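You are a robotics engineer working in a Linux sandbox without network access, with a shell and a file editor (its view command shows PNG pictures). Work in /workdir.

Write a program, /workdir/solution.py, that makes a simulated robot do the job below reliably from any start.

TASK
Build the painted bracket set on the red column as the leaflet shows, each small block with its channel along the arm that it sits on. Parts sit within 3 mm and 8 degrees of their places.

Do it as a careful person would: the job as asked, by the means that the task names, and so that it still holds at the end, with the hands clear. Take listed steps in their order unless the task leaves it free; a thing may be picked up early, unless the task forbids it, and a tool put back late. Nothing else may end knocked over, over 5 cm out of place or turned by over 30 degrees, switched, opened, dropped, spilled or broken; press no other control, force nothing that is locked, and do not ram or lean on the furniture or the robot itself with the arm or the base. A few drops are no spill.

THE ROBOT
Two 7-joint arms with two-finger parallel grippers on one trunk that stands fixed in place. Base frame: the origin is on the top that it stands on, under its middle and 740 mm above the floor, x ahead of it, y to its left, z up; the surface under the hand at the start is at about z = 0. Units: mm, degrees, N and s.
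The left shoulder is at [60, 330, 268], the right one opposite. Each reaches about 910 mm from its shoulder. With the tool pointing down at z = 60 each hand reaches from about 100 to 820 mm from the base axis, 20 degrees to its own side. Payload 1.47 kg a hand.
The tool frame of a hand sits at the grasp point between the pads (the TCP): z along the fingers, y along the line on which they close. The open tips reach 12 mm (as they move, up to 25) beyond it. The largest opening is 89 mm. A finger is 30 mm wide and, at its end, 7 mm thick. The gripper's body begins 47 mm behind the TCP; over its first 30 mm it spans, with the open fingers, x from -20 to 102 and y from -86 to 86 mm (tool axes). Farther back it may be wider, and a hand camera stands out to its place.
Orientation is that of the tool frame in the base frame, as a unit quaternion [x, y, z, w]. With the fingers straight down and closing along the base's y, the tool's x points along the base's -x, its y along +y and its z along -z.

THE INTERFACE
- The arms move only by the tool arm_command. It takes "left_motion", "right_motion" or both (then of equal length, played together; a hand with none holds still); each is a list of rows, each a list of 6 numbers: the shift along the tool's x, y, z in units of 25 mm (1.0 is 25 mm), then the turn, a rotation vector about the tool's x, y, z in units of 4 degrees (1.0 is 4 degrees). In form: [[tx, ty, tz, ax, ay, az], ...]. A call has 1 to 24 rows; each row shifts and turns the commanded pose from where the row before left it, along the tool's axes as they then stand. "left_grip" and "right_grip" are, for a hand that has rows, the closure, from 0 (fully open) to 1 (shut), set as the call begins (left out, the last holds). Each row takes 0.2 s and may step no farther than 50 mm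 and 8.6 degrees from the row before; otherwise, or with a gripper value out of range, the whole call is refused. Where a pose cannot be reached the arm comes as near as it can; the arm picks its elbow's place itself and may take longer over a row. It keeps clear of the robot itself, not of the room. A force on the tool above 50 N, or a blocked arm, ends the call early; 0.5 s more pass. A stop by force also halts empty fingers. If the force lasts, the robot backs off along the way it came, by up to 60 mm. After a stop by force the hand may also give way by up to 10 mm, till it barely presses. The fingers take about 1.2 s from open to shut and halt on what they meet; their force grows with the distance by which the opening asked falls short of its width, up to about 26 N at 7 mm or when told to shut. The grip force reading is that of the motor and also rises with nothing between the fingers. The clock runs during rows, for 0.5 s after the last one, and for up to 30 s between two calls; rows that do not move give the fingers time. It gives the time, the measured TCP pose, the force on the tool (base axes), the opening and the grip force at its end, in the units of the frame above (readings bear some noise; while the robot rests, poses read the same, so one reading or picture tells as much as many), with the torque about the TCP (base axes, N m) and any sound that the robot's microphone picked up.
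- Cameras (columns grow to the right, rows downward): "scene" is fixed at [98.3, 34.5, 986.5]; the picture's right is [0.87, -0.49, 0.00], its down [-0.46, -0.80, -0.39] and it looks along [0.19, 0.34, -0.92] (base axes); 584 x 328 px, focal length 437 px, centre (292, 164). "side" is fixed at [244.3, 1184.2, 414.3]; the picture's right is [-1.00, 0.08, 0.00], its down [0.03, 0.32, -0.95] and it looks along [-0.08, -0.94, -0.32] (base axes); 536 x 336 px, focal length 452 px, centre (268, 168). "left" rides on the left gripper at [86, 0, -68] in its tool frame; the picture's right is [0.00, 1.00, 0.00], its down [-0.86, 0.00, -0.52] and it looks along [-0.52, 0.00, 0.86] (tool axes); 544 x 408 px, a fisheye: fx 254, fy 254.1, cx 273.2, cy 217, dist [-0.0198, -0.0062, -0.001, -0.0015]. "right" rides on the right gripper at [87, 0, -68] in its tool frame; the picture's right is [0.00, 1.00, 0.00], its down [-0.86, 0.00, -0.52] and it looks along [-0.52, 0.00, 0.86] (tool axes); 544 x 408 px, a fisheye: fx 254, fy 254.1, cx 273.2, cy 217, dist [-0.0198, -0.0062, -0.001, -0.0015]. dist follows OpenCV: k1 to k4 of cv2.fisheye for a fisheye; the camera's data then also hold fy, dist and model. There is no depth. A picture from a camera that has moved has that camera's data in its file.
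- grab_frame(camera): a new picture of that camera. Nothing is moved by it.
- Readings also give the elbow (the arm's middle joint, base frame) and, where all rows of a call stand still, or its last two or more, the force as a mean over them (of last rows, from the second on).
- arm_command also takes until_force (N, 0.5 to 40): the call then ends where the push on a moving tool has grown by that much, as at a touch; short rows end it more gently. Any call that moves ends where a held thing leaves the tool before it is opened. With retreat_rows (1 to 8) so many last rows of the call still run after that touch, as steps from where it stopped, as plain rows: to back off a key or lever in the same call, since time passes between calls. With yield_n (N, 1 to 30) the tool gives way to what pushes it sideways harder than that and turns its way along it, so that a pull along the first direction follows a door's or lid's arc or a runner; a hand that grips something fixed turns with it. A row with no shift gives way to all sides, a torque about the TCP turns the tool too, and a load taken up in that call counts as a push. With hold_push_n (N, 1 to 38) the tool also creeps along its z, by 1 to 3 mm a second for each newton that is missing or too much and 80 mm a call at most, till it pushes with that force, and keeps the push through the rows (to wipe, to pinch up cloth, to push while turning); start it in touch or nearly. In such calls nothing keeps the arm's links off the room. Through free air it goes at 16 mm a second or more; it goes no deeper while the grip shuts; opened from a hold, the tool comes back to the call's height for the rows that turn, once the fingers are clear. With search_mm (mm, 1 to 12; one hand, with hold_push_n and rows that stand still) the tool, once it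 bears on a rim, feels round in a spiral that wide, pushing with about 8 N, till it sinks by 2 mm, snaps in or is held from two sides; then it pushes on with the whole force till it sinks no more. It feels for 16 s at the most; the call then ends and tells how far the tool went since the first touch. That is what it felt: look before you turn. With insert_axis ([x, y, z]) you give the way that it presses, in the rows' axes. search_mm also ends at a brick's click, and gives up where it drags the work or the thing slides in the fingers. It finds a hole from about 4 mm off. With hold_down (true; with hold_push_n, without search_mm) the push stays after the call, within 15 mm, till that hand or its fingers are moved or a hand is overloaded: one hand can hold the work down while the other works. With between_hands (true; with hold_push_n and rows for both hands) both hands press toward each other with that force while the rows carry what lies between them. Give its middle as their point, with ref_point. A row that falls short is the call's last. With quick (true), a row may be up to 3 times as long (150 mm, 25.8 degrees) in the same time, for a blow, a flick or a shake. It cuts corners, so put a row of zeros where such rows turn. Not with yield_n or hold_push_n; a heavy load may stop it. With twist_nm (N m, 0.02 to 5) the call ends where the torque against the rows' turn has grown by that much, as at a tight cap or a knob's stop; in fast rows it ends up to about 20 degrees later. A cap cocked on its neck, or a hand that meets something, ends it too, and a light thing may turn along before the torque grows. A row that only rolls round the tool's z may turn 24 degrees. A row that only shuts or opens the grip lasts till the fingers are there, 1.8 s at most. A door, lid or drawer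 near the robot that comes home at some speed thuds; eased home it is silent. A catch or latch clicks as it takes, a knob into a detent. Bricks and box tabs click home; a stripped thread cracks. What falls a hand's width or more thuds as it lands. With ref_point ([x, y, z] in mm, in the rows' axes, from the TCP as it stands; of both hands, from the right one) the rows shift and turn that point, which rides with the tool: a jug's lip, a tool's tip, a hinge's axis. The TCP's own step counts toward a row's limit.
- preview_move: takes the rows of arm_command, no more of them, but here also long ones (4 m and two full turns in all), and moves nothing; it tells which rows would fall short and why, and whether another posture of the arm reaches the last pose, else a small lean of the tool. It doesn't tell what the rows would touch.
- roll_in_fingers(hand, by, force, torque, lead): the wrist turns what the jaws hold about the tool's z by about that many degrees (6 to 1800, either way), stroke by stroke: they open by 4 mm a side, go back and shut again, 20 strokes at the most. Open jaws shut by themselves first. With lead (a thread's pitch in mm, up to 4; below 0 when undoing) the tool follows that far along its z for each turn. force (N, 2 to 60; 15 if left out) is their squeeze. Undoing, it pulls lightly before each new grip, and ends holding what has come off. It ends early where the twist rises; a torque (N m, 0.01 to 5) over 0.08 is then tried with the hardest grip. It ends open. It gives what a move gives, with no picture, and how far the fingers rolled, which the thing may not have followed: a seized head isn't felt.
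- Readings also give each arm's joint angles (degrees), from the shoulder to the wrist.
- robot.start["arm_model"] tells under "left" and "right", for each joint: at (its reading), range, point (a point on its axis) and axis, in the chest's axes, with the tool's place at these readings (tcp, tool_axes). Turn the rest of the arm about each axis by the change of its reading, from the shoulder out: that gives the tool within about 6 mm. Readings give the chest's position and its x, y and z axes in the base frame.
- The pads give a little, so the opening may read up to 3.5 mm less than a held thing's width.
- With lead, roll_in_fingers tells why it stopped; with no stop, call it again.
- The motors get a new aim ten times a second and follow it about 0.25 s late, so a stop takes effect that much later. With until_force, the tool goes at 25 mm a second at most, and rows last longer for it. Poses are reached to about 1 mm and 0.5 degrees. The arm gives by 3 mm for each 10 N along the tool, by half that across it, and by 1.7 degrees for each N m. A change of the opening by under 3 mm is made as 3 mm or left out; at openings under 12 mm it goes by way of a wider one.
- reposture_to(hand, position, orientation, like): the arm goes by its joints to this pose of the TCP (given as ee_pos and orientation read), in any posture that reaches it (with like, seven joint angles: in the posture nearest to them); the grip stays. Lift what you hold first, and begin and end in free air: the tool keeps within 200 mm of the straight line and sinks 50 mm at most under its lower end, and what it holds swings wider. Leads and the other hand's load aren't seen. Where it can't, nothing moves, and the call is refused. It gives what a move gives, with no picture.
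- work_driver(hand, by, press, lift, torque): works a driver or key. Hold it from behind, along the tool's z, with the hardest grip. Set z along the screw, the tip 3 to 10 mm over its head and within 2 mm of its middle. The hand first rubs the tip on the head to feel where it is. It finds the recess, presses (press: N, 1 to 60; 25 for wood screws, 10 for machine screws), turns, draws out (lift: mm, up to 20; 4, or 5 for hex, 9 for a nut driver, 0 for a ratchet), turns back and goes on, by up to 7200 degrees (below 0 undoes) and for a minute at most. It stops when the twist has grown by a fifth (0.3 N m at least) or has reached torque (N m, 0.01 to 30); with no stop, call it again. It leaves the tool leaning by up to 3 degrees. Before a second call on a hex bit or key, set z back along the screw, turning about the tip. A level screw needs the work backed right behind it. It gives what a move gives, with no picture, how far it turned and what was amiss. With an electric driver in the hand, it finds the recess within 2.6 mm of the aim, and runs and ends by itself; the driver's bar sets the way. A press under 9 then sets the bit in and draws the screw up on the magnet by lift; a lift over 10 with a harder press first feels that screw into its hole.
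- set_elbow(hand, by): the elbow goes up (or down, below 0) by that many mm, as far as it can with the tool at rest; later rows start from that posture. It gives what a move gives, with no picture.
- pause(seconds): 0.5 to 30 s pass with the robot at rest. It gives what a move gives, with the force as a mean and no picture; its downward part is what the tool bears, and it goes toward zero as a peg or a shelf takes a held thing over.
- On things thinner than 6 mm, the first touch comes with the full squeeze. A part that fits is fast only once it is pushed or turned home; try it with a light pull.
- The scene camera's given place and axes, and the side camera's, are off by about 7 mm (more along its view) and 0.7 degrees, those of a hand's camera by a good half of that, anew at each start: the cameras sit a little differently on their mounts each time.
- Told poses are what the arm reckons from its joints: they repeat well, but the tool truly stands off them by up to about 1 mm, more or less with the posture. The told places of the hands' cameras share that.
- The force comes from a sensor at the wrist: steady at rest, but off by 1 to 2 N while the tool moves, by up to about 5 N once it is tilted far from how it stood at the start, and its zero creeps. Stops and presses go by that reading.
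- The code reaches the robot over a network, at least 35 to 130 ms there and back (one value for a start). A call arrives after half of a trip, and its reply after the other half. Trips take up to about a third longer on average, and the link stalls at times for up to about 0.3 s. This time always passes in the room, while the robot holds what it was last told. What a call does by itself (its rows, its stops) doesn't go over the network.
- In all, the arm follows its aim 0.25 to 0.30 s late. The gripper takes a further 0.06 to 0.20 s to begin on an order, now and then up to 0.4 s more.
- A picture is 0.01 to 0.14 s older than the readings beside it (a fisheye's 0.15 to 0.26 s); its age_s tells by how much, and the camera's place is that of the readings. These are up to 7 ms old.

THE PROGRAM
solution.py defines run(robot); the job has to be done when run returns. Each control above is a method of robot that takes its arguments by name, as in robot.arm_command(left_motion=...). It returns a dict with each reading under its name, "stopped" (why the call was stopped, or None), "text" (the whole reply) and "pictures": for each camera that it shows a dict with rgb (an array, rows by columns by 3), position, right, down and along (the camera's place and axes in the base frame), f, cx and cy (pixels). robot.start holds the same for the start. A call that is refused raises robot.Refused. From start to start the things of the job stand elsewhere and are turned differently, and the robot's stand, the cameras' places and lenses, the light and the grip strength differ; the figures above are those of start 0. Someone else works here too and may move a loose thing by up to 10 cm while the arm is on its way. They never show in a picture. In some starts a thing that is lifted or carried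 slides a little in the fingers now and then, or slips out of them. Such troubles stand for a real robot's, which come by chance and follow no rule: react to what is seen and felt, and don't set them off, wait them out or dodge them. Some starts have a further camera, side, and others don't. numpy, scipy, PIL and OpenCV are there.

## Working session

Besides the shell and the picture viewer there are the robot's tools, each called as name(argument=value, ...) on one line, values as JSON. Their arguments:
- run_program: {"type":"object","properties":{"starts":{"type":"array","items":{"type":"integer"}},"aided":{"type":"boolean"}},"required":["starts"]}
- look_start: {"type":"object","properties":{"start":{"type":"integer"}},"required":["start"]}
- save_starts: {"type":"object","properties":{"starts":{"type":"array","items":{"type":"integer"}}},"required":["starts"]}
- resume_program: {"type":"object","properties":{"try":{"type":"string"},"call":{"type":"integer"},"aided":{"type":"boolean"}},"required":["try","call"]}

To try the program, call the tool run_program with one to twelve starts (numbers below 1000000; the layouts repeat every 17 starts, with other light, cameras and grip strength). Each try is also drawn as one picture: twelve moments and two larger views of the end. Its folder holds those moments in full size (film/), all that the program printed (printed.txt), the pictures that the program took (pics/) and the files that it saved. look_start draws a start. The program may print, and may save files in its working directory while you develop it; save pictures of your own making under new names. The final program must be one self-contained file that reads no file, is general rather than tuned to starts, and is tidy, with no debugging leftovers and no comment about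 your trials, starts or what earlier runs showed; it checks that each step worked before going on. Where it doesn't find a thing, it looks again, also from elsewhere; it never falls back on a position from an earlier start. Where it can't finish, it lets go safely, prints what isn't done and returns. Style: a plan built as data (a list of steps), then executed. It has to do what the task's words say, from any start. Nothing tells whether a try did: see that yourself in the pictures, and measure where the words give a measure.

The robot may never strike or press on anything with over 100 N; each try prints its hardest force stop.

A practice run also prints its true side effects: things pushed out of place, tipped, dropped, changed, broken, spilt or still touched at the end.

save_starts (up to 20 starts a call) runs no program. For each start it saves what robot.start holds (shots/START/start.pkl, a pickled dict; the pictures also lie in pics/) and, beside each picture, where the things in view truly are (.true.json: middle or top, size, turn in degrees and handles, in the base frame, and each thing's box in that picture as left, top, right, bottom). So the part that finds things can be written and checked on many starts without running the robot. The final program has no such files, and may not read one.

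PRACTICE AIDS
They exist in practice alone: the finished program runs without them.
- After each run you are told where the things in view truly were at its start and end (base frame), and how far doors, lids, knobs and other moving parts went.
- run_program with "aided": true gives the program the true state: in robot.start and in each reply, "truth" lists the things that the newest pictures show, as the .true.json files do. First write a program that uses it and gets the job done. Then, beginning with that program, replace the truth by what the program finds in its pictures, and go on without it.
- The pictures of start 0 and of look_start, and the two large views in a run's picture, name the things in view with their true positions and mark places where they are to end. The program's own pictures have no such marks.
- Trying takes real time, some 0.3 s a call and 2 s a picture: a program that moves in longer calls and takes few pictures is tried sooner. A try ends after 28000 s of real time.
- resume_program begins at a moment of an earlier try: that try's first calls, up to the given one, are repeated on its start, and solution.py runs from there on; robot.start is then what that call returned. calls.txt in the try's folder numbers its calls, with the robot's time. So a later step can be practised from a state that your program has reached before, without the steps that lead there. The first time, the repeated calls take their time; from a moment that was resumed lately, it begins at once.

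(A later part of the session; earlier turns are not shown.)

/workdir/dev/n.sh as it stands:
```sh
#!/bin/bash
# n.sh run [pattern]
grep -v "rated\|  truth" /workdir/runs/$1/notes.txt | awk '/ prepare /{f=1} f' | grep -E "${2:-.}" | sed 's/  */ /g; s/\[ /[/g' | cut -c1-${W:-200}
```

run_program(starts=[122,124,127,130,133,135], aided=true)

```text
start 122: the program ran to its end; ended at 2228 s after 1574 calls; force stops 0; side effects: none; picture: runs/039_start122/film.png
truly, at the start (base frame, mm): column plinth middle [408.0, -78.0, 69.0], turned -168.0 degrees; large cap block middle [254.0, 19.0, 18.0], turned 57.0 degrees; short green arm middle [164.0, 179.0, 17.0], turned 106.0 degrees; short blue arm middle [418.0, 179.0, 17.0], turned 73.0 degrees; small block middle [155.0, 69.0, 11.0], turned -111.0 degrees; small block middle [304.0, -340.0, 11.0], turned -169.0 degrees; small block middle [262.0, -82.0, 11.0], turned 110.0 degrees; small block middle [245.0, -173.0, 11.0], turned -59.0 degrees; long green arm middle [271.0, 210.0, 23.0], turned 74.0 degrees; long blue arm middle [353.0, 203.0, 23.0], turned -89.0 degrees; small block middle [203.0, -73.0, 11.0], turned 39.0 degrees; small block middle [339.0, -247.0, 11.0], turned 64.0 degrees; small block middle [107.0, -11.0, 11.0], turned 145.0 degrees; small block middle [444.0, -235.0, 11.0], turned 19.0 degrees; leaflet middle [612.0, 1.0, 133.0], turned -90.0 degrees; carved bracket middle [244.0, -425.0, 46.0], turned -180.0 degrees
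truly, at the end (base frame, mm): column plinth middle [408.0, -78.0, 69.0], turned -168.0 degrees; large cap block middle [408.0, -78.0, 143.0], turned 103.0 degrees; short green arm middle [408.0, -78.0, 163.0], turned 102.0 degrees; short blue arm middle [408.0, -78.0, 163.0], turned 13.0 degrees; small block middle [321.0, -97.0, 221.0], turned -169.0 degrees; small block middle [427.0, -166.0, 221.0], turned 102.0 degrees; small block middle [457.0, -67.0, 183.0], turned -168.0 degrees; small block middle [390.0, 10.0, 221.0], turned 101.0 degrees; long green arm middle [409.0, -78.0, 195.0], turned -78.0 degrees; long blue arm middle [409.0, -78.0, 195.0], turned -168.0 degrees; small block middle [360.0, -89.0, 183.0], turned -168.0 degrees; small block middle [419.0, -127.0, 183.0], turned 102.0 degrees; small block middle [497.0, -59.0, 221.0], turned 12.0 degrees; small block middle [398.0, -29.0, 183.0], turned -78.0 degrees; carved bracket middle [244.0, -545.0, 46.0], turned -180.0 degrees; carved bracket middle [244.0, -505.0, 46.0], turned -180.0 degrees
Setback at the cap block: the cap block is no longer in its place
drop short green arm [ 22. -42.  40.]
Setback at the short green arm: injected drop
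drop lower block 1 [-21. -23.  99.]
Setback at the lower block 1: injected drop
drop long green arm [-47.  11.  36.]
Setback at the long green arm: injected drop
Setback at the long green arm: the small block cannot be gripped that way
The bracket set is built.
calls 1575 pictures 188 cpu 327 longest gap 32

start 124: the program ran to its end; ended at 1696 s after 1230 calls; force stops 0; side effects: none; picture: runs/039_start124/film.png
truly, at the start (base frame, mm): column plinth middle [364.0, 198.0, 69.0], turned 7.0 degrees; large cap block middle [285.0, 3.0, 18.0], turned 0.0 degrees; short green arm middle [311.0, 467.0, 17.0], turned -82.0 degrees; short blue arm middle [427.0, 374.0, 17.0], turned -90.0 degrees; small block middle [297.0, -122.0, 11.0], turned 148.0 degrees; small block middle [122.0, 175.0, 11.0], turned -104.0 degrees; small block middle [504.0, -149.0, 11.0], turned -42.0 degrees; small block middle [147.0, -126.0, 11.0], turned -144.0 degrees; long green arm middle [178.0, 455.0, 23.0], turned -36.0 degrees; long blue arm middle [376.0, 440.0, 23.0], turned -92.0 degrees; small block middle [202.0, 133.0, 11.0], turned 145.0 degrees; small block middle [134.0, 20.0, 11.0], turned 67.0 degrees; small block middle [277.0, 67.0, 11.0], turned -115.0 degrees; small block middle [416.0, -23.0, 11.0], turned -119.0 degrees; leaflet middle [576.0, 171.0, 133.0], turned -95.0 degrees; marble slab middle [338.0, -285.0, 89.0], turned -90.0 degrees
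truly, at the end (base frame, mm): column plinth middle [364.0, 198.0, 69.0], turned 7.0 degrees; large cap block middle [364.0, 198.0, 143.0], turned 8.0 degrees; short green arm middle [364.0, 198.0, 163.0], turned 98.0 degrees; short blue arm middle [364.0, 198.0, 163.0], turned -172.0 degrees; small block middle [376.0, 108.0, 221.0], turned 98.0 degrees; small block middle [413.0, 205.0, 183.0], turned -172.0 degrees; small block middle [275.0, 186.0, 221.0], turned 8.0 degrees; small block middle [452.0, 209.0, 221.0], turned 7.0 degrees; long green arm middle [364.0, 198.0, 195.0], turned 98.0 degrees; long blue arm middle [363.0, 198.0, 195.0], turned -172.0 degrees; small block middle [370.0, 148.0, 183.0], turned -82.0 degrees; small block middle [352.0, 287.0, 221.0], turned 98.0 degrees; small block middle [357.0, 247.0, 183.0], turned -82.0 degrees; small block middle [314.0, 191.0, 183.0], turned -172.0 degrees; grooved post middle [225.0, -733.0, 9.0], turned 87.0 degrees; grooved post middle [286.0, -733.0, 9.0], turned 93.0 degrees
drop short blue arm [ 24. -30.  91.]
Setback at the short blue arm: injected drop
drop long green arm [-27.   9.  57.]
Setback at the long green arm: injected drop
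drop upper block 2 [-20. -15.  47.]
Setback at the upper block 2: injected drop
The bracket set is built.
calls 1231 pictures 150 cpu 208 longest gap 30

start 127: the program ran to its end; ended at 1358 s after 858 calls; force stops 0; side effects: dougong short green is still touched; picture: runs/039_start127/film.png
truly, at the start (base frame, mm): column plinth middle [382.0, 7.0, 69.0], turned -82.0 degrees; large cap block middle [502.0, -322.0, 18.0], turned 150.0 degrees; short green arm middle [186.0, 221.0, 17.0], turned 122.0 degrees; short blue arm middle [428.0, 171.0, 17.0], turned 6.0 degrees; small block middle [322.0, -260.0, 11.0], turned 174.0 degrees; small block middle [215.0, -15.0, 11.0], turned -68.0 degrees; small block middle [268.0, -74.0, 11.0], turned 99.0 degrees; small block middle [410.0, -248.0, 11.0], turned -155.0 degrees; long green arm middle [255.0, 283.0, 23.0], turned -89.0 degrees; long blue arm middle [325.0, 256.0, 23.0], turned 95.0 degrees; small block middle [141.0, -56.0, 11.0], turned 77.0 degrees; small block middle [375.0, -182.0, 11.0], turned 13.0 degrees; small block middle [291.0, -177.0, 11.0], turned -33.0 degrees; small block middle [294.0, -354.0, 11.0], turned 168.0 degrees; leaflet middle [602.0, 0.0, 133.0], turned -90.0 degrees; marble slab middle [338.0, -485.0, 89.0], turned -90.0 degrees
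truly, at the end (base frame, mm): column plinth middle [382.0, 7.0, 69.0], turned -82.0 degrees; large cap block middle [382.0, 8.0, 143.0], turned -171.0 degrees; short green arm middle [87.0, -682.0, 315.0], turned 95.0 degrees; short blue arm middle [428.0, 171.0, 17.0], turned 6.0 degrees; small block middle [322.0, -260.0, 11.0], turned 174.0 degrees; small block middle [261.0, 9.0, 11.0], turned -59.0 degrees; small block middle [286.0, -79.0, 11.0], turned 68.0 degrees; small block middle [410.0, -248.0, 11.0], turned -155.0 degrees; long green arm middle [256.0, 311.0, 23.0], turned -88.0 degrees; long blue arm middle [325.0, 256.0, 23.0], turned 95.0 degrees; small block middle [19.0, -115.0, 11.0], turned 147.0 degrees; small block middle [375.0, -182.0, 11.0], turned 13.0 degrees; small block middle [291.0, -177.0, 11.0], turned -33.0 degrees; small block middle [294.0, -354.0, 11.0], turned 168.0 degrees; carved bracket middle [244.0, -545.0, 46.0], turned -180.0 degrees; carved bracket middle [244.0, -505.0, 46.0], turned -180.0 degrees
drop short green arm [-21.  32. 111.]
Setback at the short green arm: injected drop
Setback at the short green arm: the small block is no longer in its place
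Setback at the short green arm: the small block is no longer in its place
Setback at the short green arm: something near the small block is no longer in its place
Setback at the short green arm: the small block could not be gripped where it lay
Setback at the short green arm: the right arm did not arrive: stopped in row 4 (right hand): the held thing left the tool; the commanded pose is now the measured one
Setback at the short green arm: the right arm refused: it found no way there; nothing moved
Setback at the short green arm: the right arm refused: it found no way there; nothing moved
Setback at the short green arm: the right arm refused: it found no way there; nothing moved
Setback at the short green arm: the right arm refused: it found no way there; nothing moved
Setback at the short green arm: the right arm refused: it found no way there; nothing moved
Setback at the short green arm: the right arm refused: it found no way there; nothing moved
Giving up: too many setbacks at the short green arm
Not done: short green arm, short blue arm, lower block 1, lower block 2, lower block 3, lower block 4, long green arm, long blue arm, upper block 1, upper block 2, upper block 3, upper block 4, squaring
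calls 859 pictures 110 cpu 304 longest gap 29

start 130: the program ran to its end; ended at 3360 s after 2480 calls; force stops 0; side effects: none; picture: runs/039_start130/film.png
truly, at the start (base frame, mm): column plinth middle [282.0, 394.0, 69.0], turned -94.0 degrees; large cap block middle [383.0, 256.0, 18.0], turned -102.0 degrees; short green arm middle [153.0, 632.0, 17.0], turned 145.0 degrees; short blue arm middle [418.0, 647.0, 17.0], turned -81.0 degrees; small block middle [432.0, 397.0, 11.0], turned -99.0 degrees; small block middle [108.0, 428.0, 11.0], turned -83.0 degrees; small block middle [410.0, 71.0, 11.0], turned 97.0 degrees; small block middle [410.0, 160.0, 11.0], turned -38.0 degrees; long green arm middle [174.0, 529.0, 23.0], turned 15.0 degrees; long blue arm middle [331.0, 635.0, 23.0], turned -100.0 degrees; small block middle [107.0, 197.0, 11.0], turned -92.0 degrees; small block middle [232.0, 198.0, 11.0], turned -67.0 degrees; small block middle [466.0, 273.0, 11.0], turned 43.0 degrees; small block middle [166.0, 216.0, 11.0], turned -111.0 degrees; marble slab middle [338.0, -85.0, 89.0], turned -90.0 degrees; carved bracket middle [244.0, -25.0, 46.0], turned -180.0 degrees
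truly, at the end (base frame, mm): column plinth middle [282.0, 394.0, 69.0], turned -94.0 degrees; large cap block middle [282.0, 394.0, 143.0], turned -4.0 degrees; short green arm middle [282.0, 394.0, 163.0], turned 86.0 degrees; short blue arm middle [282.0, 394.0, 163.0], turned -4.0 degrees; small block middle [193.0, 399.0, 221.0], turned 177.0 degrees; small block middle [279.0, 344.0, 183.0], turned -94.0 degrees; small block middle [372.0, 389.0, 221.0], turned 177.0 degrees; small block middle [276.0, 303.0, 221.0], turned -93.0 degrees; long green arm middle [282.0, 393.0, 195.0], turned -94.0 degrees; long blue arm middle [282.0, 394.0, 195.0], turned -3.0 degrees; small block middle [288.0, 483.0, 221.0], turned 86.0 degrees; small block middle [285.0, 444.0, 183.0], turned 86.0 degrees; small block middle [332.0, 391.0, 183.0], turned -3.0 degrees; small block middle [233.0, 397.0, 183.0], turned -3.0 degrees; grooved post middle [225.0, -533.0, 9.0], turned 87.0 degrees; grooved post middle [286.0, -533.0, 9.0], turned 93.0 degrees
drop lower block 1 [-3.  1. 83.]
Setback at the lower block 1: injected drop
Setback at the lower block 1: the small block is no longer in its place
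drop long green arm [-9. -5. 97.]
Setback at the long green arm: injected drop
Setback at the long green arm: the column is not in sight
Setback at the long green arm: the column is not in sight
Setback at the long green arm: the column is not in sight
Setback at the long green arm: the column is not in sight
Setback at the long green arm: the column is not in sight
Setback at the long green arm: the column is not in sight
Setback at the long blue arm: the left arm did not arrive: stopped in row 1 (left hand): the held thing left the tool; the commanded pose is now the measured one
Setback at the long blue arm: the right arm refused: it found no way there; nothing moved
The bracket set is built.
calls 2481 pictures 338 cpu 503 longest gap 28

start 133: the program ran to its end; ended at 2060 s after 1373 calls; force stops 0; side effects: none; picture: runs/039_start133/film.png
truly, at the start (base frame, mm): column plinth middle [375.0, 150.0, 69.0], turned -133.0 degrees; large cap block middle [154.0, -1.0, 18.0], turned -126.0 degrees; short green arm middle [314.0, 405.0, 17.0], turned -87.0 degrees; short blue arm middle [345.0, 298.0, 17.0], turned -169.0 degrees; small block middle [255.0, -23.0, 11.0], turned 92.0 degrees; small block middle [118.0, -161.0, 11.0], turned -66.0 degrees; small block middle [324.0, -146.0, 11.0], turned 169.0 degrees; small block middle [445.0, 354.0, 11.0], turned 176.0 degrees; long green arm middle [188.0, 261.0, 23.0], turned 60.0 degrees; long blue arm middle [367.0, 509.0, 23.0], turned -7.0 degrees; small block middle [153.0, 126.0, 11.0], turned -90.0 degrees; small block middle [421.0, -46.0, 11.0], turned 146.0 degrees; small block middle [492.0, -140.0, 11.0], turned -98.0 degrees; small block middle [151.0,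 -80.0, 11.0], turned 71.0 degrees; leaflet middle [609.0, 205.0, 133.0], turned -88.0 degrees; marble slab middle [338.0, -285.0, 89.0], turned -90.0 degrees
truly, at the end (base frame, mm): column plinth middle [375.0, 150.0, 69.0], turned -133.0 degrees; large cap block middle [375.0, 150.0, 143.0], turned 138.0 degrees; short green arm middle [375.0, 150.0, 163.0], turned 47.0 degrees; short blue arm middle [375.0, 150.0, 163.0], turned 138.0 degrees; small block middle [341.0, 113.0, 183.0], turned -133.0 degrees; small block middle [441.0, 90.0, 221.0], turned -42.0 degrees; small block middle [436.0, 217.0, 221.0], turned 47.0 degrees; small block middle [338.0, 184.0, 183.0], turned 137.0 degrees; long green arm middle [375.0, 150.0, 195.0], turned 47.0 degrees; long blue arm middle [375.0, 150.0, 195.0], turned 137.0 degrees; small block middle [412.0, 117.0, 183.0], turned 137.0 degrees; small block middle [409.0, 187.0, 183.0], turned 47.0 degrees; small block middle [314.0, 84.0, 221.0], turned 48.0 degrees; small block middle [309.0, 211.0, 221.0], turned -43.0 degrees; grooved post middle [225.0, -733.0, 9.0], turned 87.0 degrees; grooved post middle [286.0, -733.0, 9.0], turned 93.0 degrees
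Setback at the short green arm: the short green arm is no longer in its place
drop lower block 4 [20. 30. 61.]
Setback at the lower block 4: injected drop
drop long blue arm [-25. -14.  80.]
Setback at the long blue arm: injected drop
drop upper block 2 [-35.   1.  80.]
Setback at the upper block 2: injected drop
The bracket set is built.
calls 1374 pictures 171 cpu 303 longest gap 30

start 135: the program ran to its end; ended at 2487 s after 1502 calls; force stops 0; side effects: none; picture: runs/039_start135/film.png
truly, at the start (base frame, mm): column plinth middle [328.0, 350.0, 69.0], turned -90.0 degrees; large cap block middle [399.0, 45.0, 18.0], turned 2.0 degrees; short green arm middle [289.0, 588.0, 17.0], turned -92.0 degrees; short blue arm middle [442.0, 466.0, 17.0], turned 90.0 degrees; small block middle [321.0, 467.0, 11.0], turned -105.0 degrees; small block middle [183.0, 265.0, 11.0], turned 90.0 degrees; small block middle [190.0, 392.0, 11.0], turned -101.0 degrees; small block middle [451.0, -41.0, 11.0], turned -75.0 degrees; long green arm middle [161.0, 524.0, 23.0], turned -32.0 degrees; long blue arm middle [383.0, 536.0, 23.0], turned -86.0 degrees; small block middle [316.0, 184.0, 11.0], turned -19.0 degrees; small block middle [435.0, 297.0, 11.0], turned -81.0 degrees; small block middle [349.0, 247.0, 11.0], turned 171.0 degrees; small block middle [232.0, 48.0, 11.0], turned -6.0 degrees; marble slab middle [338.0, -135.0, 89.0], turned -90.0 degrees; carved bracket middle [244.0, -75.0, 46.0], turned -180.0 degrees
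truly, at the end (base frame, mm): column plinth middle [328.0, 350.0, 69.0], turned -90.0 degrees; large cap block middle [328.0, 350.0, 143.0], turned 90.0 degrees; short green arm middle [328.0, 350.0, 163.0], turned 90.0 degrees; short blue arm middle [328.0, 350.0, 163.0], turned -180.0 degrees; small block middle [235.0, 545.0, 11.0], turned -180.0 degrees; small block middle [278.0, 350.0, 183.0], turned -180.0 degrees; small block middle [328.0, 300.0, 183.0], turned 91.0 degrees; small block middle [451.0, -41.0, 11.0], turned -75.0 degrees; long green arm middle [163.0, 527.0, 23.0], turned -20.0 degrees; long blue arm middle [383.0, 536.0, 23.0], turned -86.0 degrees; small block middle [175.0, 392.0, 15.0], turned 104.0 degrees; small block middle [378.0, 350.0, 183.0], turned -180.0 degrees; small block middle [328.0, 400.0, 183.0], turned -90.0 degrees; small block middle [232.0, 48.0, 11.0], turned -6.0 degrees; leaflet middle [587.0, 285.0, 133.0], turned -93.0 degrees; carved bracket middle [244.0, -75.0, 46.0], turned -180.0 degrees
drop lower block 3 [-8. 11. 88.]
Setback at the lower block 3: injected drop
drop lower block 4 [ 43.  27. 107.]
Setback at the lower block 4: injected drop
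Setback at the long green arm: the long green arm is no longer in its place
Setback at the long green arm: the right arm has no clear way
Setback at the long green arm: the column is not in sight
Setback at the long green arm: the column is not in sight
Setback at the long green arm: the column is not in sight
Setback at the long green arm: the column is not in sight
Setback at the long green arm: the column is not in sight
Setback at the long green arm: the column is not in sight
Setback at the long green arm: the column is not in sight
Setback at the long green arm: the column is not in sight
Setback at the long green arm: the column is not in sight
Setback at the long green arm: the column is not in sight
Giving up: too many setbacks at the long green arm
Not done: long green arm, long blue arm, upper block 1, upper block 2, upper block 3, upper block 4, squaring
calls 1503 pictures 163 cpu 566 longest gap 33
```

```bash
cd /workdir; cp dev/final_033.py solution.py; W=260 dev/n.sh 039_start127 | tail -42
```

```text
[764 t1222] confirm short blue arm 0.76 [0.5 -0.11 -0.79 0. -0.01 -0. ]
[764 t1222] confirm small block 0.89 [1.54 -1.04 0.55 -0.01 0. 0.32]
[764 t1222] confirm small block 0.86 [1.34 -1.28 0.24 -0.01 0. -0.22]
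[764 t1222] confirm small block 0.86 [1.28 -1.49 -0. -0. -0. 0.1 ]
[764 t1222] confirm small block 0.84 [1.48 -1.78 0.16 -0. -0. 0.08]
[764 t1222] confirm small block 0.75 [-0.33 -0.95 0.12 -0. 0. -0.37]
[764 t1222] confirm small block 0.75 [1.18 -0.72 -0.13 0. 0. -0.33]
[764 t1222] confirm small block 0.82 [-0.46 -0.2 0.13 -0. 0. 0.05]
[764 t1222] confirm small block 0.93 [0.03 -0.25 0.29 -0. 0. 0.28]
[788 t1260] lump green [224.17 173.25 11.56] 37.00 0.81 [short green arm [228.37 173.02 9.11] 89.65 -0.08 False]
[788 t1260] true near short green arm [230.00 173.00 9.00] -59.00 90
[788 t1260] UNKNOWN long green arm [256.00 311.00 23.00] -88.00 0 [0.00 45.00]
[788 t1260] ===== rescue short green arm right 17.00 [228.37 173.02 9.11] 89.65 90.00 [507.7 69.03 27.68 0.36 -20.12 52.05]
[799 t1287] confirm short green arm 0.78 [0.66 0.23 0.31 0.26 -0.48 0.01]
[799 t1287] confirm long green arm 0.30 [1.18 0.13 0.15 -0. 0. -0.84]
[799 t1287] confirm long blue arm 0.85 [1.03 0.45 0.99 -0.01 -0. -0.04]
[802 t1292] gripped 26.00 [0.71 0.44 1.08 -0.01 -0.14 0.04]
[804 t1294] meeting 1.10 [305.56 9.64 341.84] [407.89 49.49 352.25 47.55 -15.28 109.23] [360.46 -53.39 354.05 43.22 -0. 23.39]
[819 t1316] confirm short green arm 0.14 [0.26 1.13 0.66 0.35 -0.8 0.54]
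[819 t1316] handover failed
[826 t1327] clearing short green arm 25 1.50 1.50 0.00 [209.97 -72.08]
[828 t1328] REFUSED reposture_to it found no way there; nothing moved
[828 t1328] PRINT Setback at the short green arm: the right arm refused: it found no way there; nothing moved
[830 t1330] clearing short green arm 25 1.50 1.50 0.00 [209.97 -72.08]
[832 t1332] REFUSED reposture_to it found no way there; nothing moved
[832 t1332] PRINT Setback at the short green arm: the right arm refused: it found no way there; nothing moved
[834 t1334] clearing short green arm 25 1.50 1.50 0.00 [209.97 -72.08]
[836 t1335] REFUSED reposture_to it found no way there; nothing moved
[836 t1335] PRINT Setback at the short green arm: the right arm refused: it found no way there; nothing moved
[838 t1337] clearing short green arm 25 1.50 1.50 0.00 [209.97 -72.08]
[840 t1339] REFUSED reposture_to it found no way there; nothing moved
[840 t1339] PRINT Setback at the short green arm: the right arm refused: it found no way there; nothing moved
[842 t1341] clearing short green arm 25 1.50 1.50 0.00 [209.97 -72.08]
[844 t1342] REFUSED reposture_to it found no way there; nothing moved
[844 t1342] PRINT Setback at the short green arm: the right arm refused: it found no way there; nothing moved
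[846 t1344] clearing short green arm 25 1.50 1.50 0.00 [209.97 -72.08]
[848 t1346] REFUSED reposture_to it found no way there; nothing moved
[848 t1346] PRINT Setback at the short green arm: the right arm refused: it found no way there; nothing moved
[848 t1346] PRINT Giving up: too many setbacks at the short green arm
[850 t1348] clearing short green arm 25 1.50 1.50 0.00 [209.97 -72.08]
[852 t1349] REFUSED reposture_to it found no way there; nothing moved
[858 t1358] PRINT Not done: short green arm, short blue arm, lower block 1, lower block 2, lower block 3, lower block 4, long green arm, long blue arm, upper block 1, upper block 2, upper block 3, upper block 4, squaring
```

```bash
cd /workdir && W=220 dev/n.sh 039_start135 | awk '/long green arm is no longer/{f=1} f' | head -50; echo ======; W=220 dev/n.sh 039_start130 | awk '/DROP long green/{f=1} f' | grep -v confirm | head -40
```

```text
[750 t1152] PRINT Setback at the long green arm: the long green arm is no longer in its place
[788 t1200] column 0.94 [-0.23 -0.04 -0.55 -0. -0. 0.12] yaw 90.14 twist -0.05
[788 t1200] after lower block 4 0.93 0.93 1.00 [0.36 -0.13 0.33 0.15 -0.04 -0.01] to column [-0.36 -0.11 0.33 -0.11 0.03 0.02]
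[788 t1200] after lower block 3 0.96 0.96 1.00 [0.18 -0.07 0.24 0.19 0.38 0.02] to column [-0.18 0.07 0.24 -0.15 -0.39 0.05]
[788 t1200] after lower block 2 0.94 0.94 1.00 [-0.32 0.02 0.18 0.43 0.03 0.26] to column [0.02 0.3 0.18 0.04 -0.4 0.26]
[788 t1200] after lower block 1 0.86 0.86 1.00 [0.53 0.04 0.3 0.56 -0.78 -0.01] to column [0.04 -0.62 0.3 -0.77 -0.52 -0.01]
[788 t1200] notice long green arm 4 0.17 True
[788 t1200] confirm long blue arm 0.93 [0.2 -0.07 -0.56 -0.01 0. 0.08]
[788 t1200] confirm small block 0.94 [-0.13 -0.15 0.11 0. -0. 0.13]
[788 t1200] confirm small block 0.86 [-0.05 0.01 -0.11 -0. 0. -0.11]
[788 t1200] confirm small block 0.83 [0.34 -1.06 0.06 -0. 0. 0.15]
[788 t1200] confirm small block 0.88 [0.15 0.05 -0.49 -0.43 -0.39 -0.69]
[806 t1234] lump green [161.88 527.55 18.3 ] 105.00 0.88 [long green arm [163.12 527.14 22.01] 0.02 -0.49 True]
[806 t1234] true near long green arm [163.00 527.00 23.00] -20.00 0
[806 t1234] ===== push small block [226.63 372.81 14.23] 5.44 left [206.55 28.4 32.62 0. -35. -133.4 ] [-13.46 -50.23 0. 0. 0. 0. ]
[806 t1234] THOUGHT 22 s
[832 t1296] confirm long blue arm 0.91 [-0.04 0.07 0.46 0.01 -0.01 -0.02]
[832 t1296] confirm small block 0.91 [0.27 -0.15 0.16 0.01 -0. 0.27]
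[832 t1296] confirm small block 0.87 [0.35 -0.3 0.03 -0. 0. -0.17]
[832 t1296] confirm small block 0.70 [-0.24 0.79 -0.07 -0. -0. -0.24]
[832 t1296] confirm long green arm 0.92 [0.19 -0.03 0.26 0.01 -0.01 0.18]
[850 t1322] lump gold [211.69 353.13 11.66] 53.00 0.90 [small block [211.4 353.23 14.26] 64.25 -0.54 False]
[850 t1322] true near small block [212.00 353.00 15.00] 86.00 63
[850 t1322] ===== push small block [211.4 353.23 14.26] 3.91 left [168.95 26.17 32.62 0. -35. -116.17] [0. -52. 0. 0. 0. 0.]
[850 t1322] THOUGHT 21 s
[876 t1382] confirm long blue arm 0.91 [0.03 0.08 -0.35 0.01 -0. 0.04]
[876 t1382] confirm small block 0.94 [-0.05 -0.08 0.06 0. 0. -0.39]
[876 t1382] confirm small block 0.82 [-0.03 0.2 0. -0. 0. 0.01]
[876 t1382] confirm small block 0.76 [0.36 -0. 0. -0. 0. -0.24]
[876 t1382] confirm long green arm 0.89 [-0.01 0.17 -0.25 0.01 0. 0.01]
[894 t1408] lump gold [211.51 311.56 13.67] 57.00 0.89 [small block [211.32 311.24 14.37] 64.59 -0.53 False]
[894 t1408] true near small block [211.00 311.00 15.00] 97.00 63
[894 t1408] ===== push small block [211.32 311.24 14.37] 3.03 left [179.42 -22.91 32.62 35. 0. -142.09] [-13.46 50.23 0. 0. 0. 0. ]
[894 t1408] THOUGHT 22 s
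[920 t1468] confirm long blue arm 0.87 [0.84 -9.42 -0.32 0. -0.02 -0.05]
[920 t1468] confirm small block 0.89 [-0.23 0.25 -0.06 0. 0. 0.11]
[920 t1468] confirm small block 0.87 [-0.19 0.27 -0.01 -0. 0. 0.07]
[920 t1468] confirm small block 0.78 [-0.21 0.11 0.04 -0. -0. 0.2 ]
[920 t1468] confirm long green arm 0.88 [-0.26 0.38 -0.34 0. -0. -0.05]
[938 t1494] lump gold [202.44 347.18 13.06] 53.00 0.89 [small block [202.68 345.03 13.85] 64.53 -0.57 False]
[938 t1494] true near small block [203.00 345.00 15.00] 102.00 63
[938 t1494] UNKNOWN long blue arm [383.00 536.00 23.00] -86.00 0 [0.00 45.00]
[938 t1494] ===== push small block [202.68 345.03 13.85] 3.88 left [160.09 -12.54 32.62 -0. 35. -62.46] [-13.46 50.23 0. 0. 0. 0. ]
[938 t1494] THOUGHT 22 s
[964 t1554] confirm long blue arm 0.87 [-0.92 9.53 0.57 0.01 -0. 0.01]
[964 t1554] confirm small block 0.89 [0.04 0.23 -0.15 0. 0. 0.57]
[964 t1554] confirm small block 0.84 [0.1 -0.08 0.05 -0. 0. 0.01]
[964 t1554] confirm small block 0.78 [-0.33 0.62 -0.05 0. 0. 0.04]
[964 t1554] confirm long green arm 0.89 [-0.02 -0.12 0.08 0. 0. -0.01]
[982 t1579] lump gold [193.15 385.52 13.19] 49.00 0.89 [small block [192.87 385.82 14.43] 64.50 -0.10 False]
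======
[693 t939] #### DROP long green arm [-9.12 -4.53 96.86]
[693 t939] PRINT drop long green arm [-9. -5. 97.]
[693 t939] PRINT Setback at the long green arm: injected drop
[732 t984] column lost 0.49
[809 t1074] column lost 0.49
[809 t1074] PRINT Setback at the long green arm: the column is not in sight
[852 t1129] column lost 0.49
[929 t1220] column lost 0.49
[929 t1220] PRINT Setback at the long green arm: the column is not in sight
[972 t1275] column lost 0.49
[1049 t1365] column lost 0.49
[1049 t1365] PRINT Setback at the long green arm: the column is not in sight
[1092 t1420] column lost 0.49
[1169 t1510] column lost 0.49
[1169 t1510] PRINT Setback at the long green arm: the column is not in sight
[1212 t1565] column lost 0.49
[1289 t1652] column lost 0.49
[1289 t1652] PRINT Setback at the long green arm: the column is not in sight
[1332 t1706] column lost 0.48
[1409 t1797] column lost 0.48
[1409 t1797] PRINT Setback at the long green arm: the column is not in sight
[1452 t1851] column 0.50 [-0.23 0.1 0.42 -0. 0. 0.29] yaw 86.50 twist -2.44
[1452 t1851] after lower block 4 0.91 0.91 1.00 [-0.14 -0.06 -0.16 -0.17 -0.04 0.05] to column [-0.12 1.47 -0.15 0.32 -0.04 -1.97]
[1452 t1851] after lower block 3 0.67 0.67 1.00 [-0.05 -0.34 0.38 0. -0.58 -2.83] to column [-0.33 -1.91 0.38 0.11 0.49 -4.85]
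[1452 t1851] after lower block 2 0.30 0.30 0.85590565 [-0.06 0.45 1.05 -0.86 -0.13 -0.33] to column [0.63 1.55 1.05 -0.1 1.01 -2.57]
[1452 t1851] after lower block 1 0.20 0.20 0.9846577 [0.35 0.4 0.32 -0.93 -0.2 0.04] to column [0.58 -2.88 0.31 -0.18 1.07 -2.19]
[1452 t1851] notice lower block 1 4 0.22 True
[1452 t1851] notice lower block 2 4 0.34 True
[1470 t1884] lump green [267.45 384.68 199.96] 228.00 0.82 [long green arm [269.4 392.33 199.48] 74.70 184.22 False]
[1470 t1884] true near long green arm [270.00 392.00 199.00] 71.00 75
[1470 t1884] THOUGHT 28 s
[1488 t1933] lump gold [276.87 341.59 187.06] 221.00 0.74 [small block [272.31 346.08 185.78] 37.04 170.61 False]
[1488 t1933] true near small block [271.00 346.00 186.00] -98.00 31
[1488 t1933] THOUGHT 23 s
[1506 t1976] lump gold [299.17 46.06 93.29] 138.00 0.03 [small block [300.06 37.74 91.32] 84.65 75.05 False]
[1506 t1976] true near small block [410.00 71.00 11.00] 97.00 0
[1524 t2017] lump gold [239.78 -191.45 9.56] 54.00 0.10 [small block [237.38 -185.49 18.01] 113.70 -1.56 False]
[1524 t2017] true near small block [410.00 71.00 11.00] 97.00 0
[1524 t2017] THOUGHT 25 s
[1708 t2288] lump gold [243.03 -133.11 14.37] 96.00 0.31 [small block [243.95 -131.9 19.24] 132.83 0.46 False]
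```

```bash
cd /workdir; ls; wc -l src/*; cat dev/build.sh
```

```text
dev
pics
runs
shots
solution.py
src
start0
v
   281 src/a_shapes.py
    38 src/a_z_plan.py
   178 src/b_vision.py
   345 src/b_vision2.py
   214 src/c_arm.py
   372 src/d_scene.py
   668 src/e_job.py
  2096 total
#!/bin/bash
# build.sh [final | extra files...]
cd /workdir
if [ "$1" = final ]; then cat src/*.py | grep -v '#D$' > solution.py; else cat src/*.py dev/spy.py "$@" > solution.py; fi
python3 -m py_compile solution.py && wc -l solution.py; rm -rf __pycache__
```

```bash
cd /workdir; cat src/c_arm.py
```

```text
# ---------------------------------------------------------------- the arms

class Trouble(Exception):
    """A step did not go as planned."""


class Chain:
    """An arm's kinematics, from the model that the robot tells."""

    def __init__(self, model, chest):
        self.at, self.limits = np.array(model['at']), np.array(model['range'])
        self.points = place(chest, model['point'])
        self.axes = np.array(model['axis']) @ chest[:3, :3].T
        self.axes /= norm(self.axes)[:, None]
        self.tool = shift(*place(chest, model['tcp']))
        self.tool[:3, :3] = Rotation.from_matrix(chest[:3, :3] @ np.array(model['tool_axes']).T).as_matrix()
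        self.shoulder = self.points[0]
        self.sense = np.sign(self.axes[0, 2])

    def frames(self, joints):
        """The tool's pose, and a point on each joint's axis with that axis."""
        moved, points, axes = np.eye(4), np.empty((7, 3)), np.empty((7, 3))
        for i, (point, axis) in enumerate(zip(self.points, self.axes)):
            points[i], axes[i] = moved[:3, :3] @ point + moved[:3, 3], moved[:3, :3] @ axis
            swing = turn(*axis * (joints[i] - self.at[i]))
            swing[:3, 3] = point - swing[:3, :3] @ point
            moved = moved @ swing
        return moved @ self.tool, points, axes

    def solve(self, pose, joints, locked=()):
        """The joint angles nearest to the given ones that reach the pose, or None."""
        joints, free = np.array(joints, float), [i for i in range(7) if i not in locked]
        for _ in range(25):
            tool, points, axes = self.frames(joints)
            error = difference(pose, tool) * (1, 1, 1, 4, 4, 4)
            if norm(error) < 0.5:
                return joints
            slopes = np.c_[np.radians(np.cross(axes, tool[:3, 3] - points)), 4 * axes][free].T
            step = slopes.T @ np.linalg.solve(slopes @ slopes.T + 1e-3 * np.eye(6), error)
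            joints[free] += step / max(1, np.abs(step).max() / 20)
        return None

    def margin(self, joints):
        """How far the joint nearest to an end of its range is from it."""
        return np.minimum(joints - self.limits[:, 0], self.limits[:, 1] - joints).min()

    def links(self, joints):
        """The tool's pose, and balls (x, y, z, radius) that fill the arm's near and far half."""
        tool, points, axes = self.frames(joints)
        shoulder, top, elbow, wrist, flange = points[[1, 2, 3, 5, 6]]
        at_shoulder, at_elbow, at_wrist = axes[[1, 3, 5]] * self.sense
        upper, fore = (top - shoulder) / 293, axes[4] * self.sense
        near = [beads(53, 1, shoulder * (1, 1, 0.15), shoulder * (1, 1, 0.22)),
                beads(43, 6, shoulder * (1, 1, 0.35), shoulder),
                beads(47, 3, shoulder, shoulder + 78 * at_shoulder, shoulder + 78 * at_shoulder + 110 * upper,
                      shoulder + 120 * upper),
                beads(48, 4, shoulder + 160 * upper, top)]
        far = [beads(48, 3, elbow, elbow - 75 * at_elbow, wrist - 280 * fore - 70 * at_elbow, wrist - 270 * fore),
               beads(46, 3, wrist - 230 * fore, wrist - 160 * fore),
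               beads(38, 3, wrist - 140 * fore, wrist - 80 * fore - 60 * at_wrist, wrist - 60 * at_wrist),
               beads(42, 3, wrist + 15 * at_wrist, flange - 110 * tool[:3, 2], flange)]
        return tool, np.vstack(near), np.vstack(far)

    def polar(self, pose):
        """Distance and bearing from the shoulder, height, lean (2) and roll: 0 with the camera outward."""
        x, y = pose[:2, 3] - self.shoulder[:2]
        bearing = math.degrees(math.atan2(y, x))
        axis = np.array([pose[2, 1], -pose[2, 0]])
        lean = axis / (norm(axis) + 1e-12) * math.degrees(math.atan2(norm(axis), -pose[2, 2]))
        level = turn(z=-bearing) @ pose @ turn(*lean)
        roll = math.degrees(math.atan2(level[1, 0], level[0, 0]))
        return np.array([math.hypot(x, y), bearing, pose[2, 3], *lean, roll])

    def from_polar(self, values):
        distance, bearing, height, lean_x, lean_y, roll = values
        return (shift(*self.shoulder[:2], height) @ turn(z=bearing) @ shift(distance)
                @ turn(z=roll + 180) @ FINGERS_DOWN @ turn(-lean_x, -lean_y))

    def posture(self, pose):
        """The joint angles, elbow up, for the pose; None where they do not reach it."""
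        distance, bearing, _, _, _, roll = self.polar(pose)
        home = np.array([bearing * self.sense, 0, 0, 125, 0, 55, -roll * self.sense])
        joints = self.solve(pose, home, locked=(2,)) if distance < 850 else None
        return joints if joints is not None and self.margin(joints) > 2 and joints[3] > 35 and joints[5] > 8 else None


def line(start, goal, step=40):
    """A straight way in rows that the arm takes."""
    change = difference(goal, start)
    count = max(1, math.ceil(norm(change[:3]) / step), math.ceil(norm(change[3:]) / 8))
    return [nudged(start, change * (i + 1) / count) for i in range(count)]


class Arm:
    """One arm with its gripper and camera. Both arms share one record of the latest readings."""

    def __init__(self, robot, name, readings):
        self.robot, self.name, self.readings = robot, name, readings
        chest = shift(*readings['chest position'])
        chest[:3, :3] = Rotation.from_matrix(np.array(readings['chest axes']).T).as_matrix()
        self.chain = Chain(readings['arm_model'][name], chest)
        self.aim = self.pose
        self.mount = np.zeros(6)
        self.side = np.sign(self.chain.shoulder[1])
        self.rest = self.chain.from_polar([330, 85 * self.side, 350, 0, 0, 0])
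        self.space = self.resting_space = self.space_of(self.chain.posture(self.rest), 89)

    def space_of(self, joints, opening):
        """Balls that the other arm has to keep out of."""
        tool, near, far = self.chain.links(joints)
        hand = [carried(tool, balls) for balls in gripper_balls(round(opening))]
        return np.r_[near + (0, 0, 0, 30), np.vstack([far, *hand]) + (0, 0, 0, 20)]

    @contextmanager
    def staying(self, joints=None):
        """Keeps this arm in that posture, or where it is, instead of at rest while the other one works."""
        joints = self.readings[f'{self.name}_joint angles'] if joints is None else joints
        self.space = self.space_of(joints, self.opening)
        try:
            yield
        finally:
            self.space = self.resting_space

    @property
    def pose(self):
        pose = shift(*self.readings[f'{self.name}_ee_pos'])
        pose[:3, :3] = Rotation.from_quat(self.readings[f'{self.name}_orientation']).as_matrix()
        return pose

    @property
    def opening(self):
        return self.readings[f'{self.name}_grip_width']

    @property
    def support(self):
        """The upward force on the tool."""
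        return self.readings[f'{self.name}_force'][2]

    def order(self, control, **arguments):
        try:
            reply = getattr(self.robot, control)(**arguments)
        except self.robot.Refused as refusal:
            raise Trouble(f'the {self.name} arm refused: {refusal}') from None
        self.readings.update(reply)
        return reply

    def rows(self, poses):
        steps = [inverse(a) @ b for a, b in zip([self.aim, *poses], poses)]
        return [np.r_[step[:3, 3] / 25, rotation_of(step) / 4].tolist() for step in steps]

    def play(self, poses, opening=None, **options):
        """Goes through the poses. Returns why it ended early, or None."""
        if opening is not None:
            options[f'{self.name}_grip'] = float(np.clip(1 - opening / 89, 0, 1))
        for first in range(0, len(poses), 24):
            batch = poses[first:first + 24]
            reply = self.order('arm_command', **{f'{self.name}_motion': self.rows(batch)}, **options)
            self.aim = batch[-1]
            error = difference(self.pose, self.aim)
            if reply['stopped'] or 'out of reach' in reply['text'] or norm(error[:3]) > 6:
                self.aim = self.pose
                return reply['stopped'] or 'out of reach'
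        return None

    def go(self, poses, **options):
        reason = self.play(poses, **options)
        if reason:
            raise Trouble(f'the {self.name} arm did not arrive: {reason}')

    def move(self, goal, step=40):
        self.go(line(self.aim, goal, step))

    def swing(self, goal):
        """Goes to the goal joint by joint, ending with the elbow up."""
        reply = self.order('reposture_to', hand=self.name, position=goal[:3, 3].tolist(),
                           orientation=Rotation.from_matrix(goal[:3, :3]).as_quat().tolist(),
                           like=self.chain.posture(goal).tolist())
        self.aim = self.pose if reply['stopped'] else goal
        if reply['stopped']:
            raise Trouble(f'the {self.name} arm did not arrive: {reply["stopped"]}')

    def grip(self, opening):
        self.play([self.aim], opening)

    def settle(self, goal):
        """Each move lands a little differently: hops till the tool stands close enough to the goal."""
        bias = np.zeros(6)
        for _ in range(4):
            aim = nudged(goal, -bias)
            self.go([*line(self.aim, raised(aim, 2), 10), aim, aim])
            error = difference(self.pose, goal)
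            if norm(error[:2]) < 0.4 and abs(error[5]) < 0.3:
                return
            bias[[0, 1, 5]] += 0.6 * error[[0, 1, 5]]

    def rise_to(self, height, step, **options):
        """Goes straight up or down to that height. Returns why it ended early, or None."""
        return self.play(line(self.aim, raised(self.aim, height - self.aim[2, 3]), step), **options)

    def feel_down(self, careful, lowest, push):
        """Sinks, step by step from the careful height on, till it bears with that force. Tells whether it does."""
        self.go([self.aim] * 4)
        free = self.support
        self.rise_to(careful, 2, until_force=6)
        self.go([self.aim] * 4)
        while self.support - free < push and self.aim[2, 3] > lowest:
            self.go([raised(self.aim, -1.5)] * 4)
        return self.support - free >= push

    def look(self):
        self.play([self.aim])
        return View(self.robot.grab_frame(camera=self.name)['pictures'][self.name], self)
```

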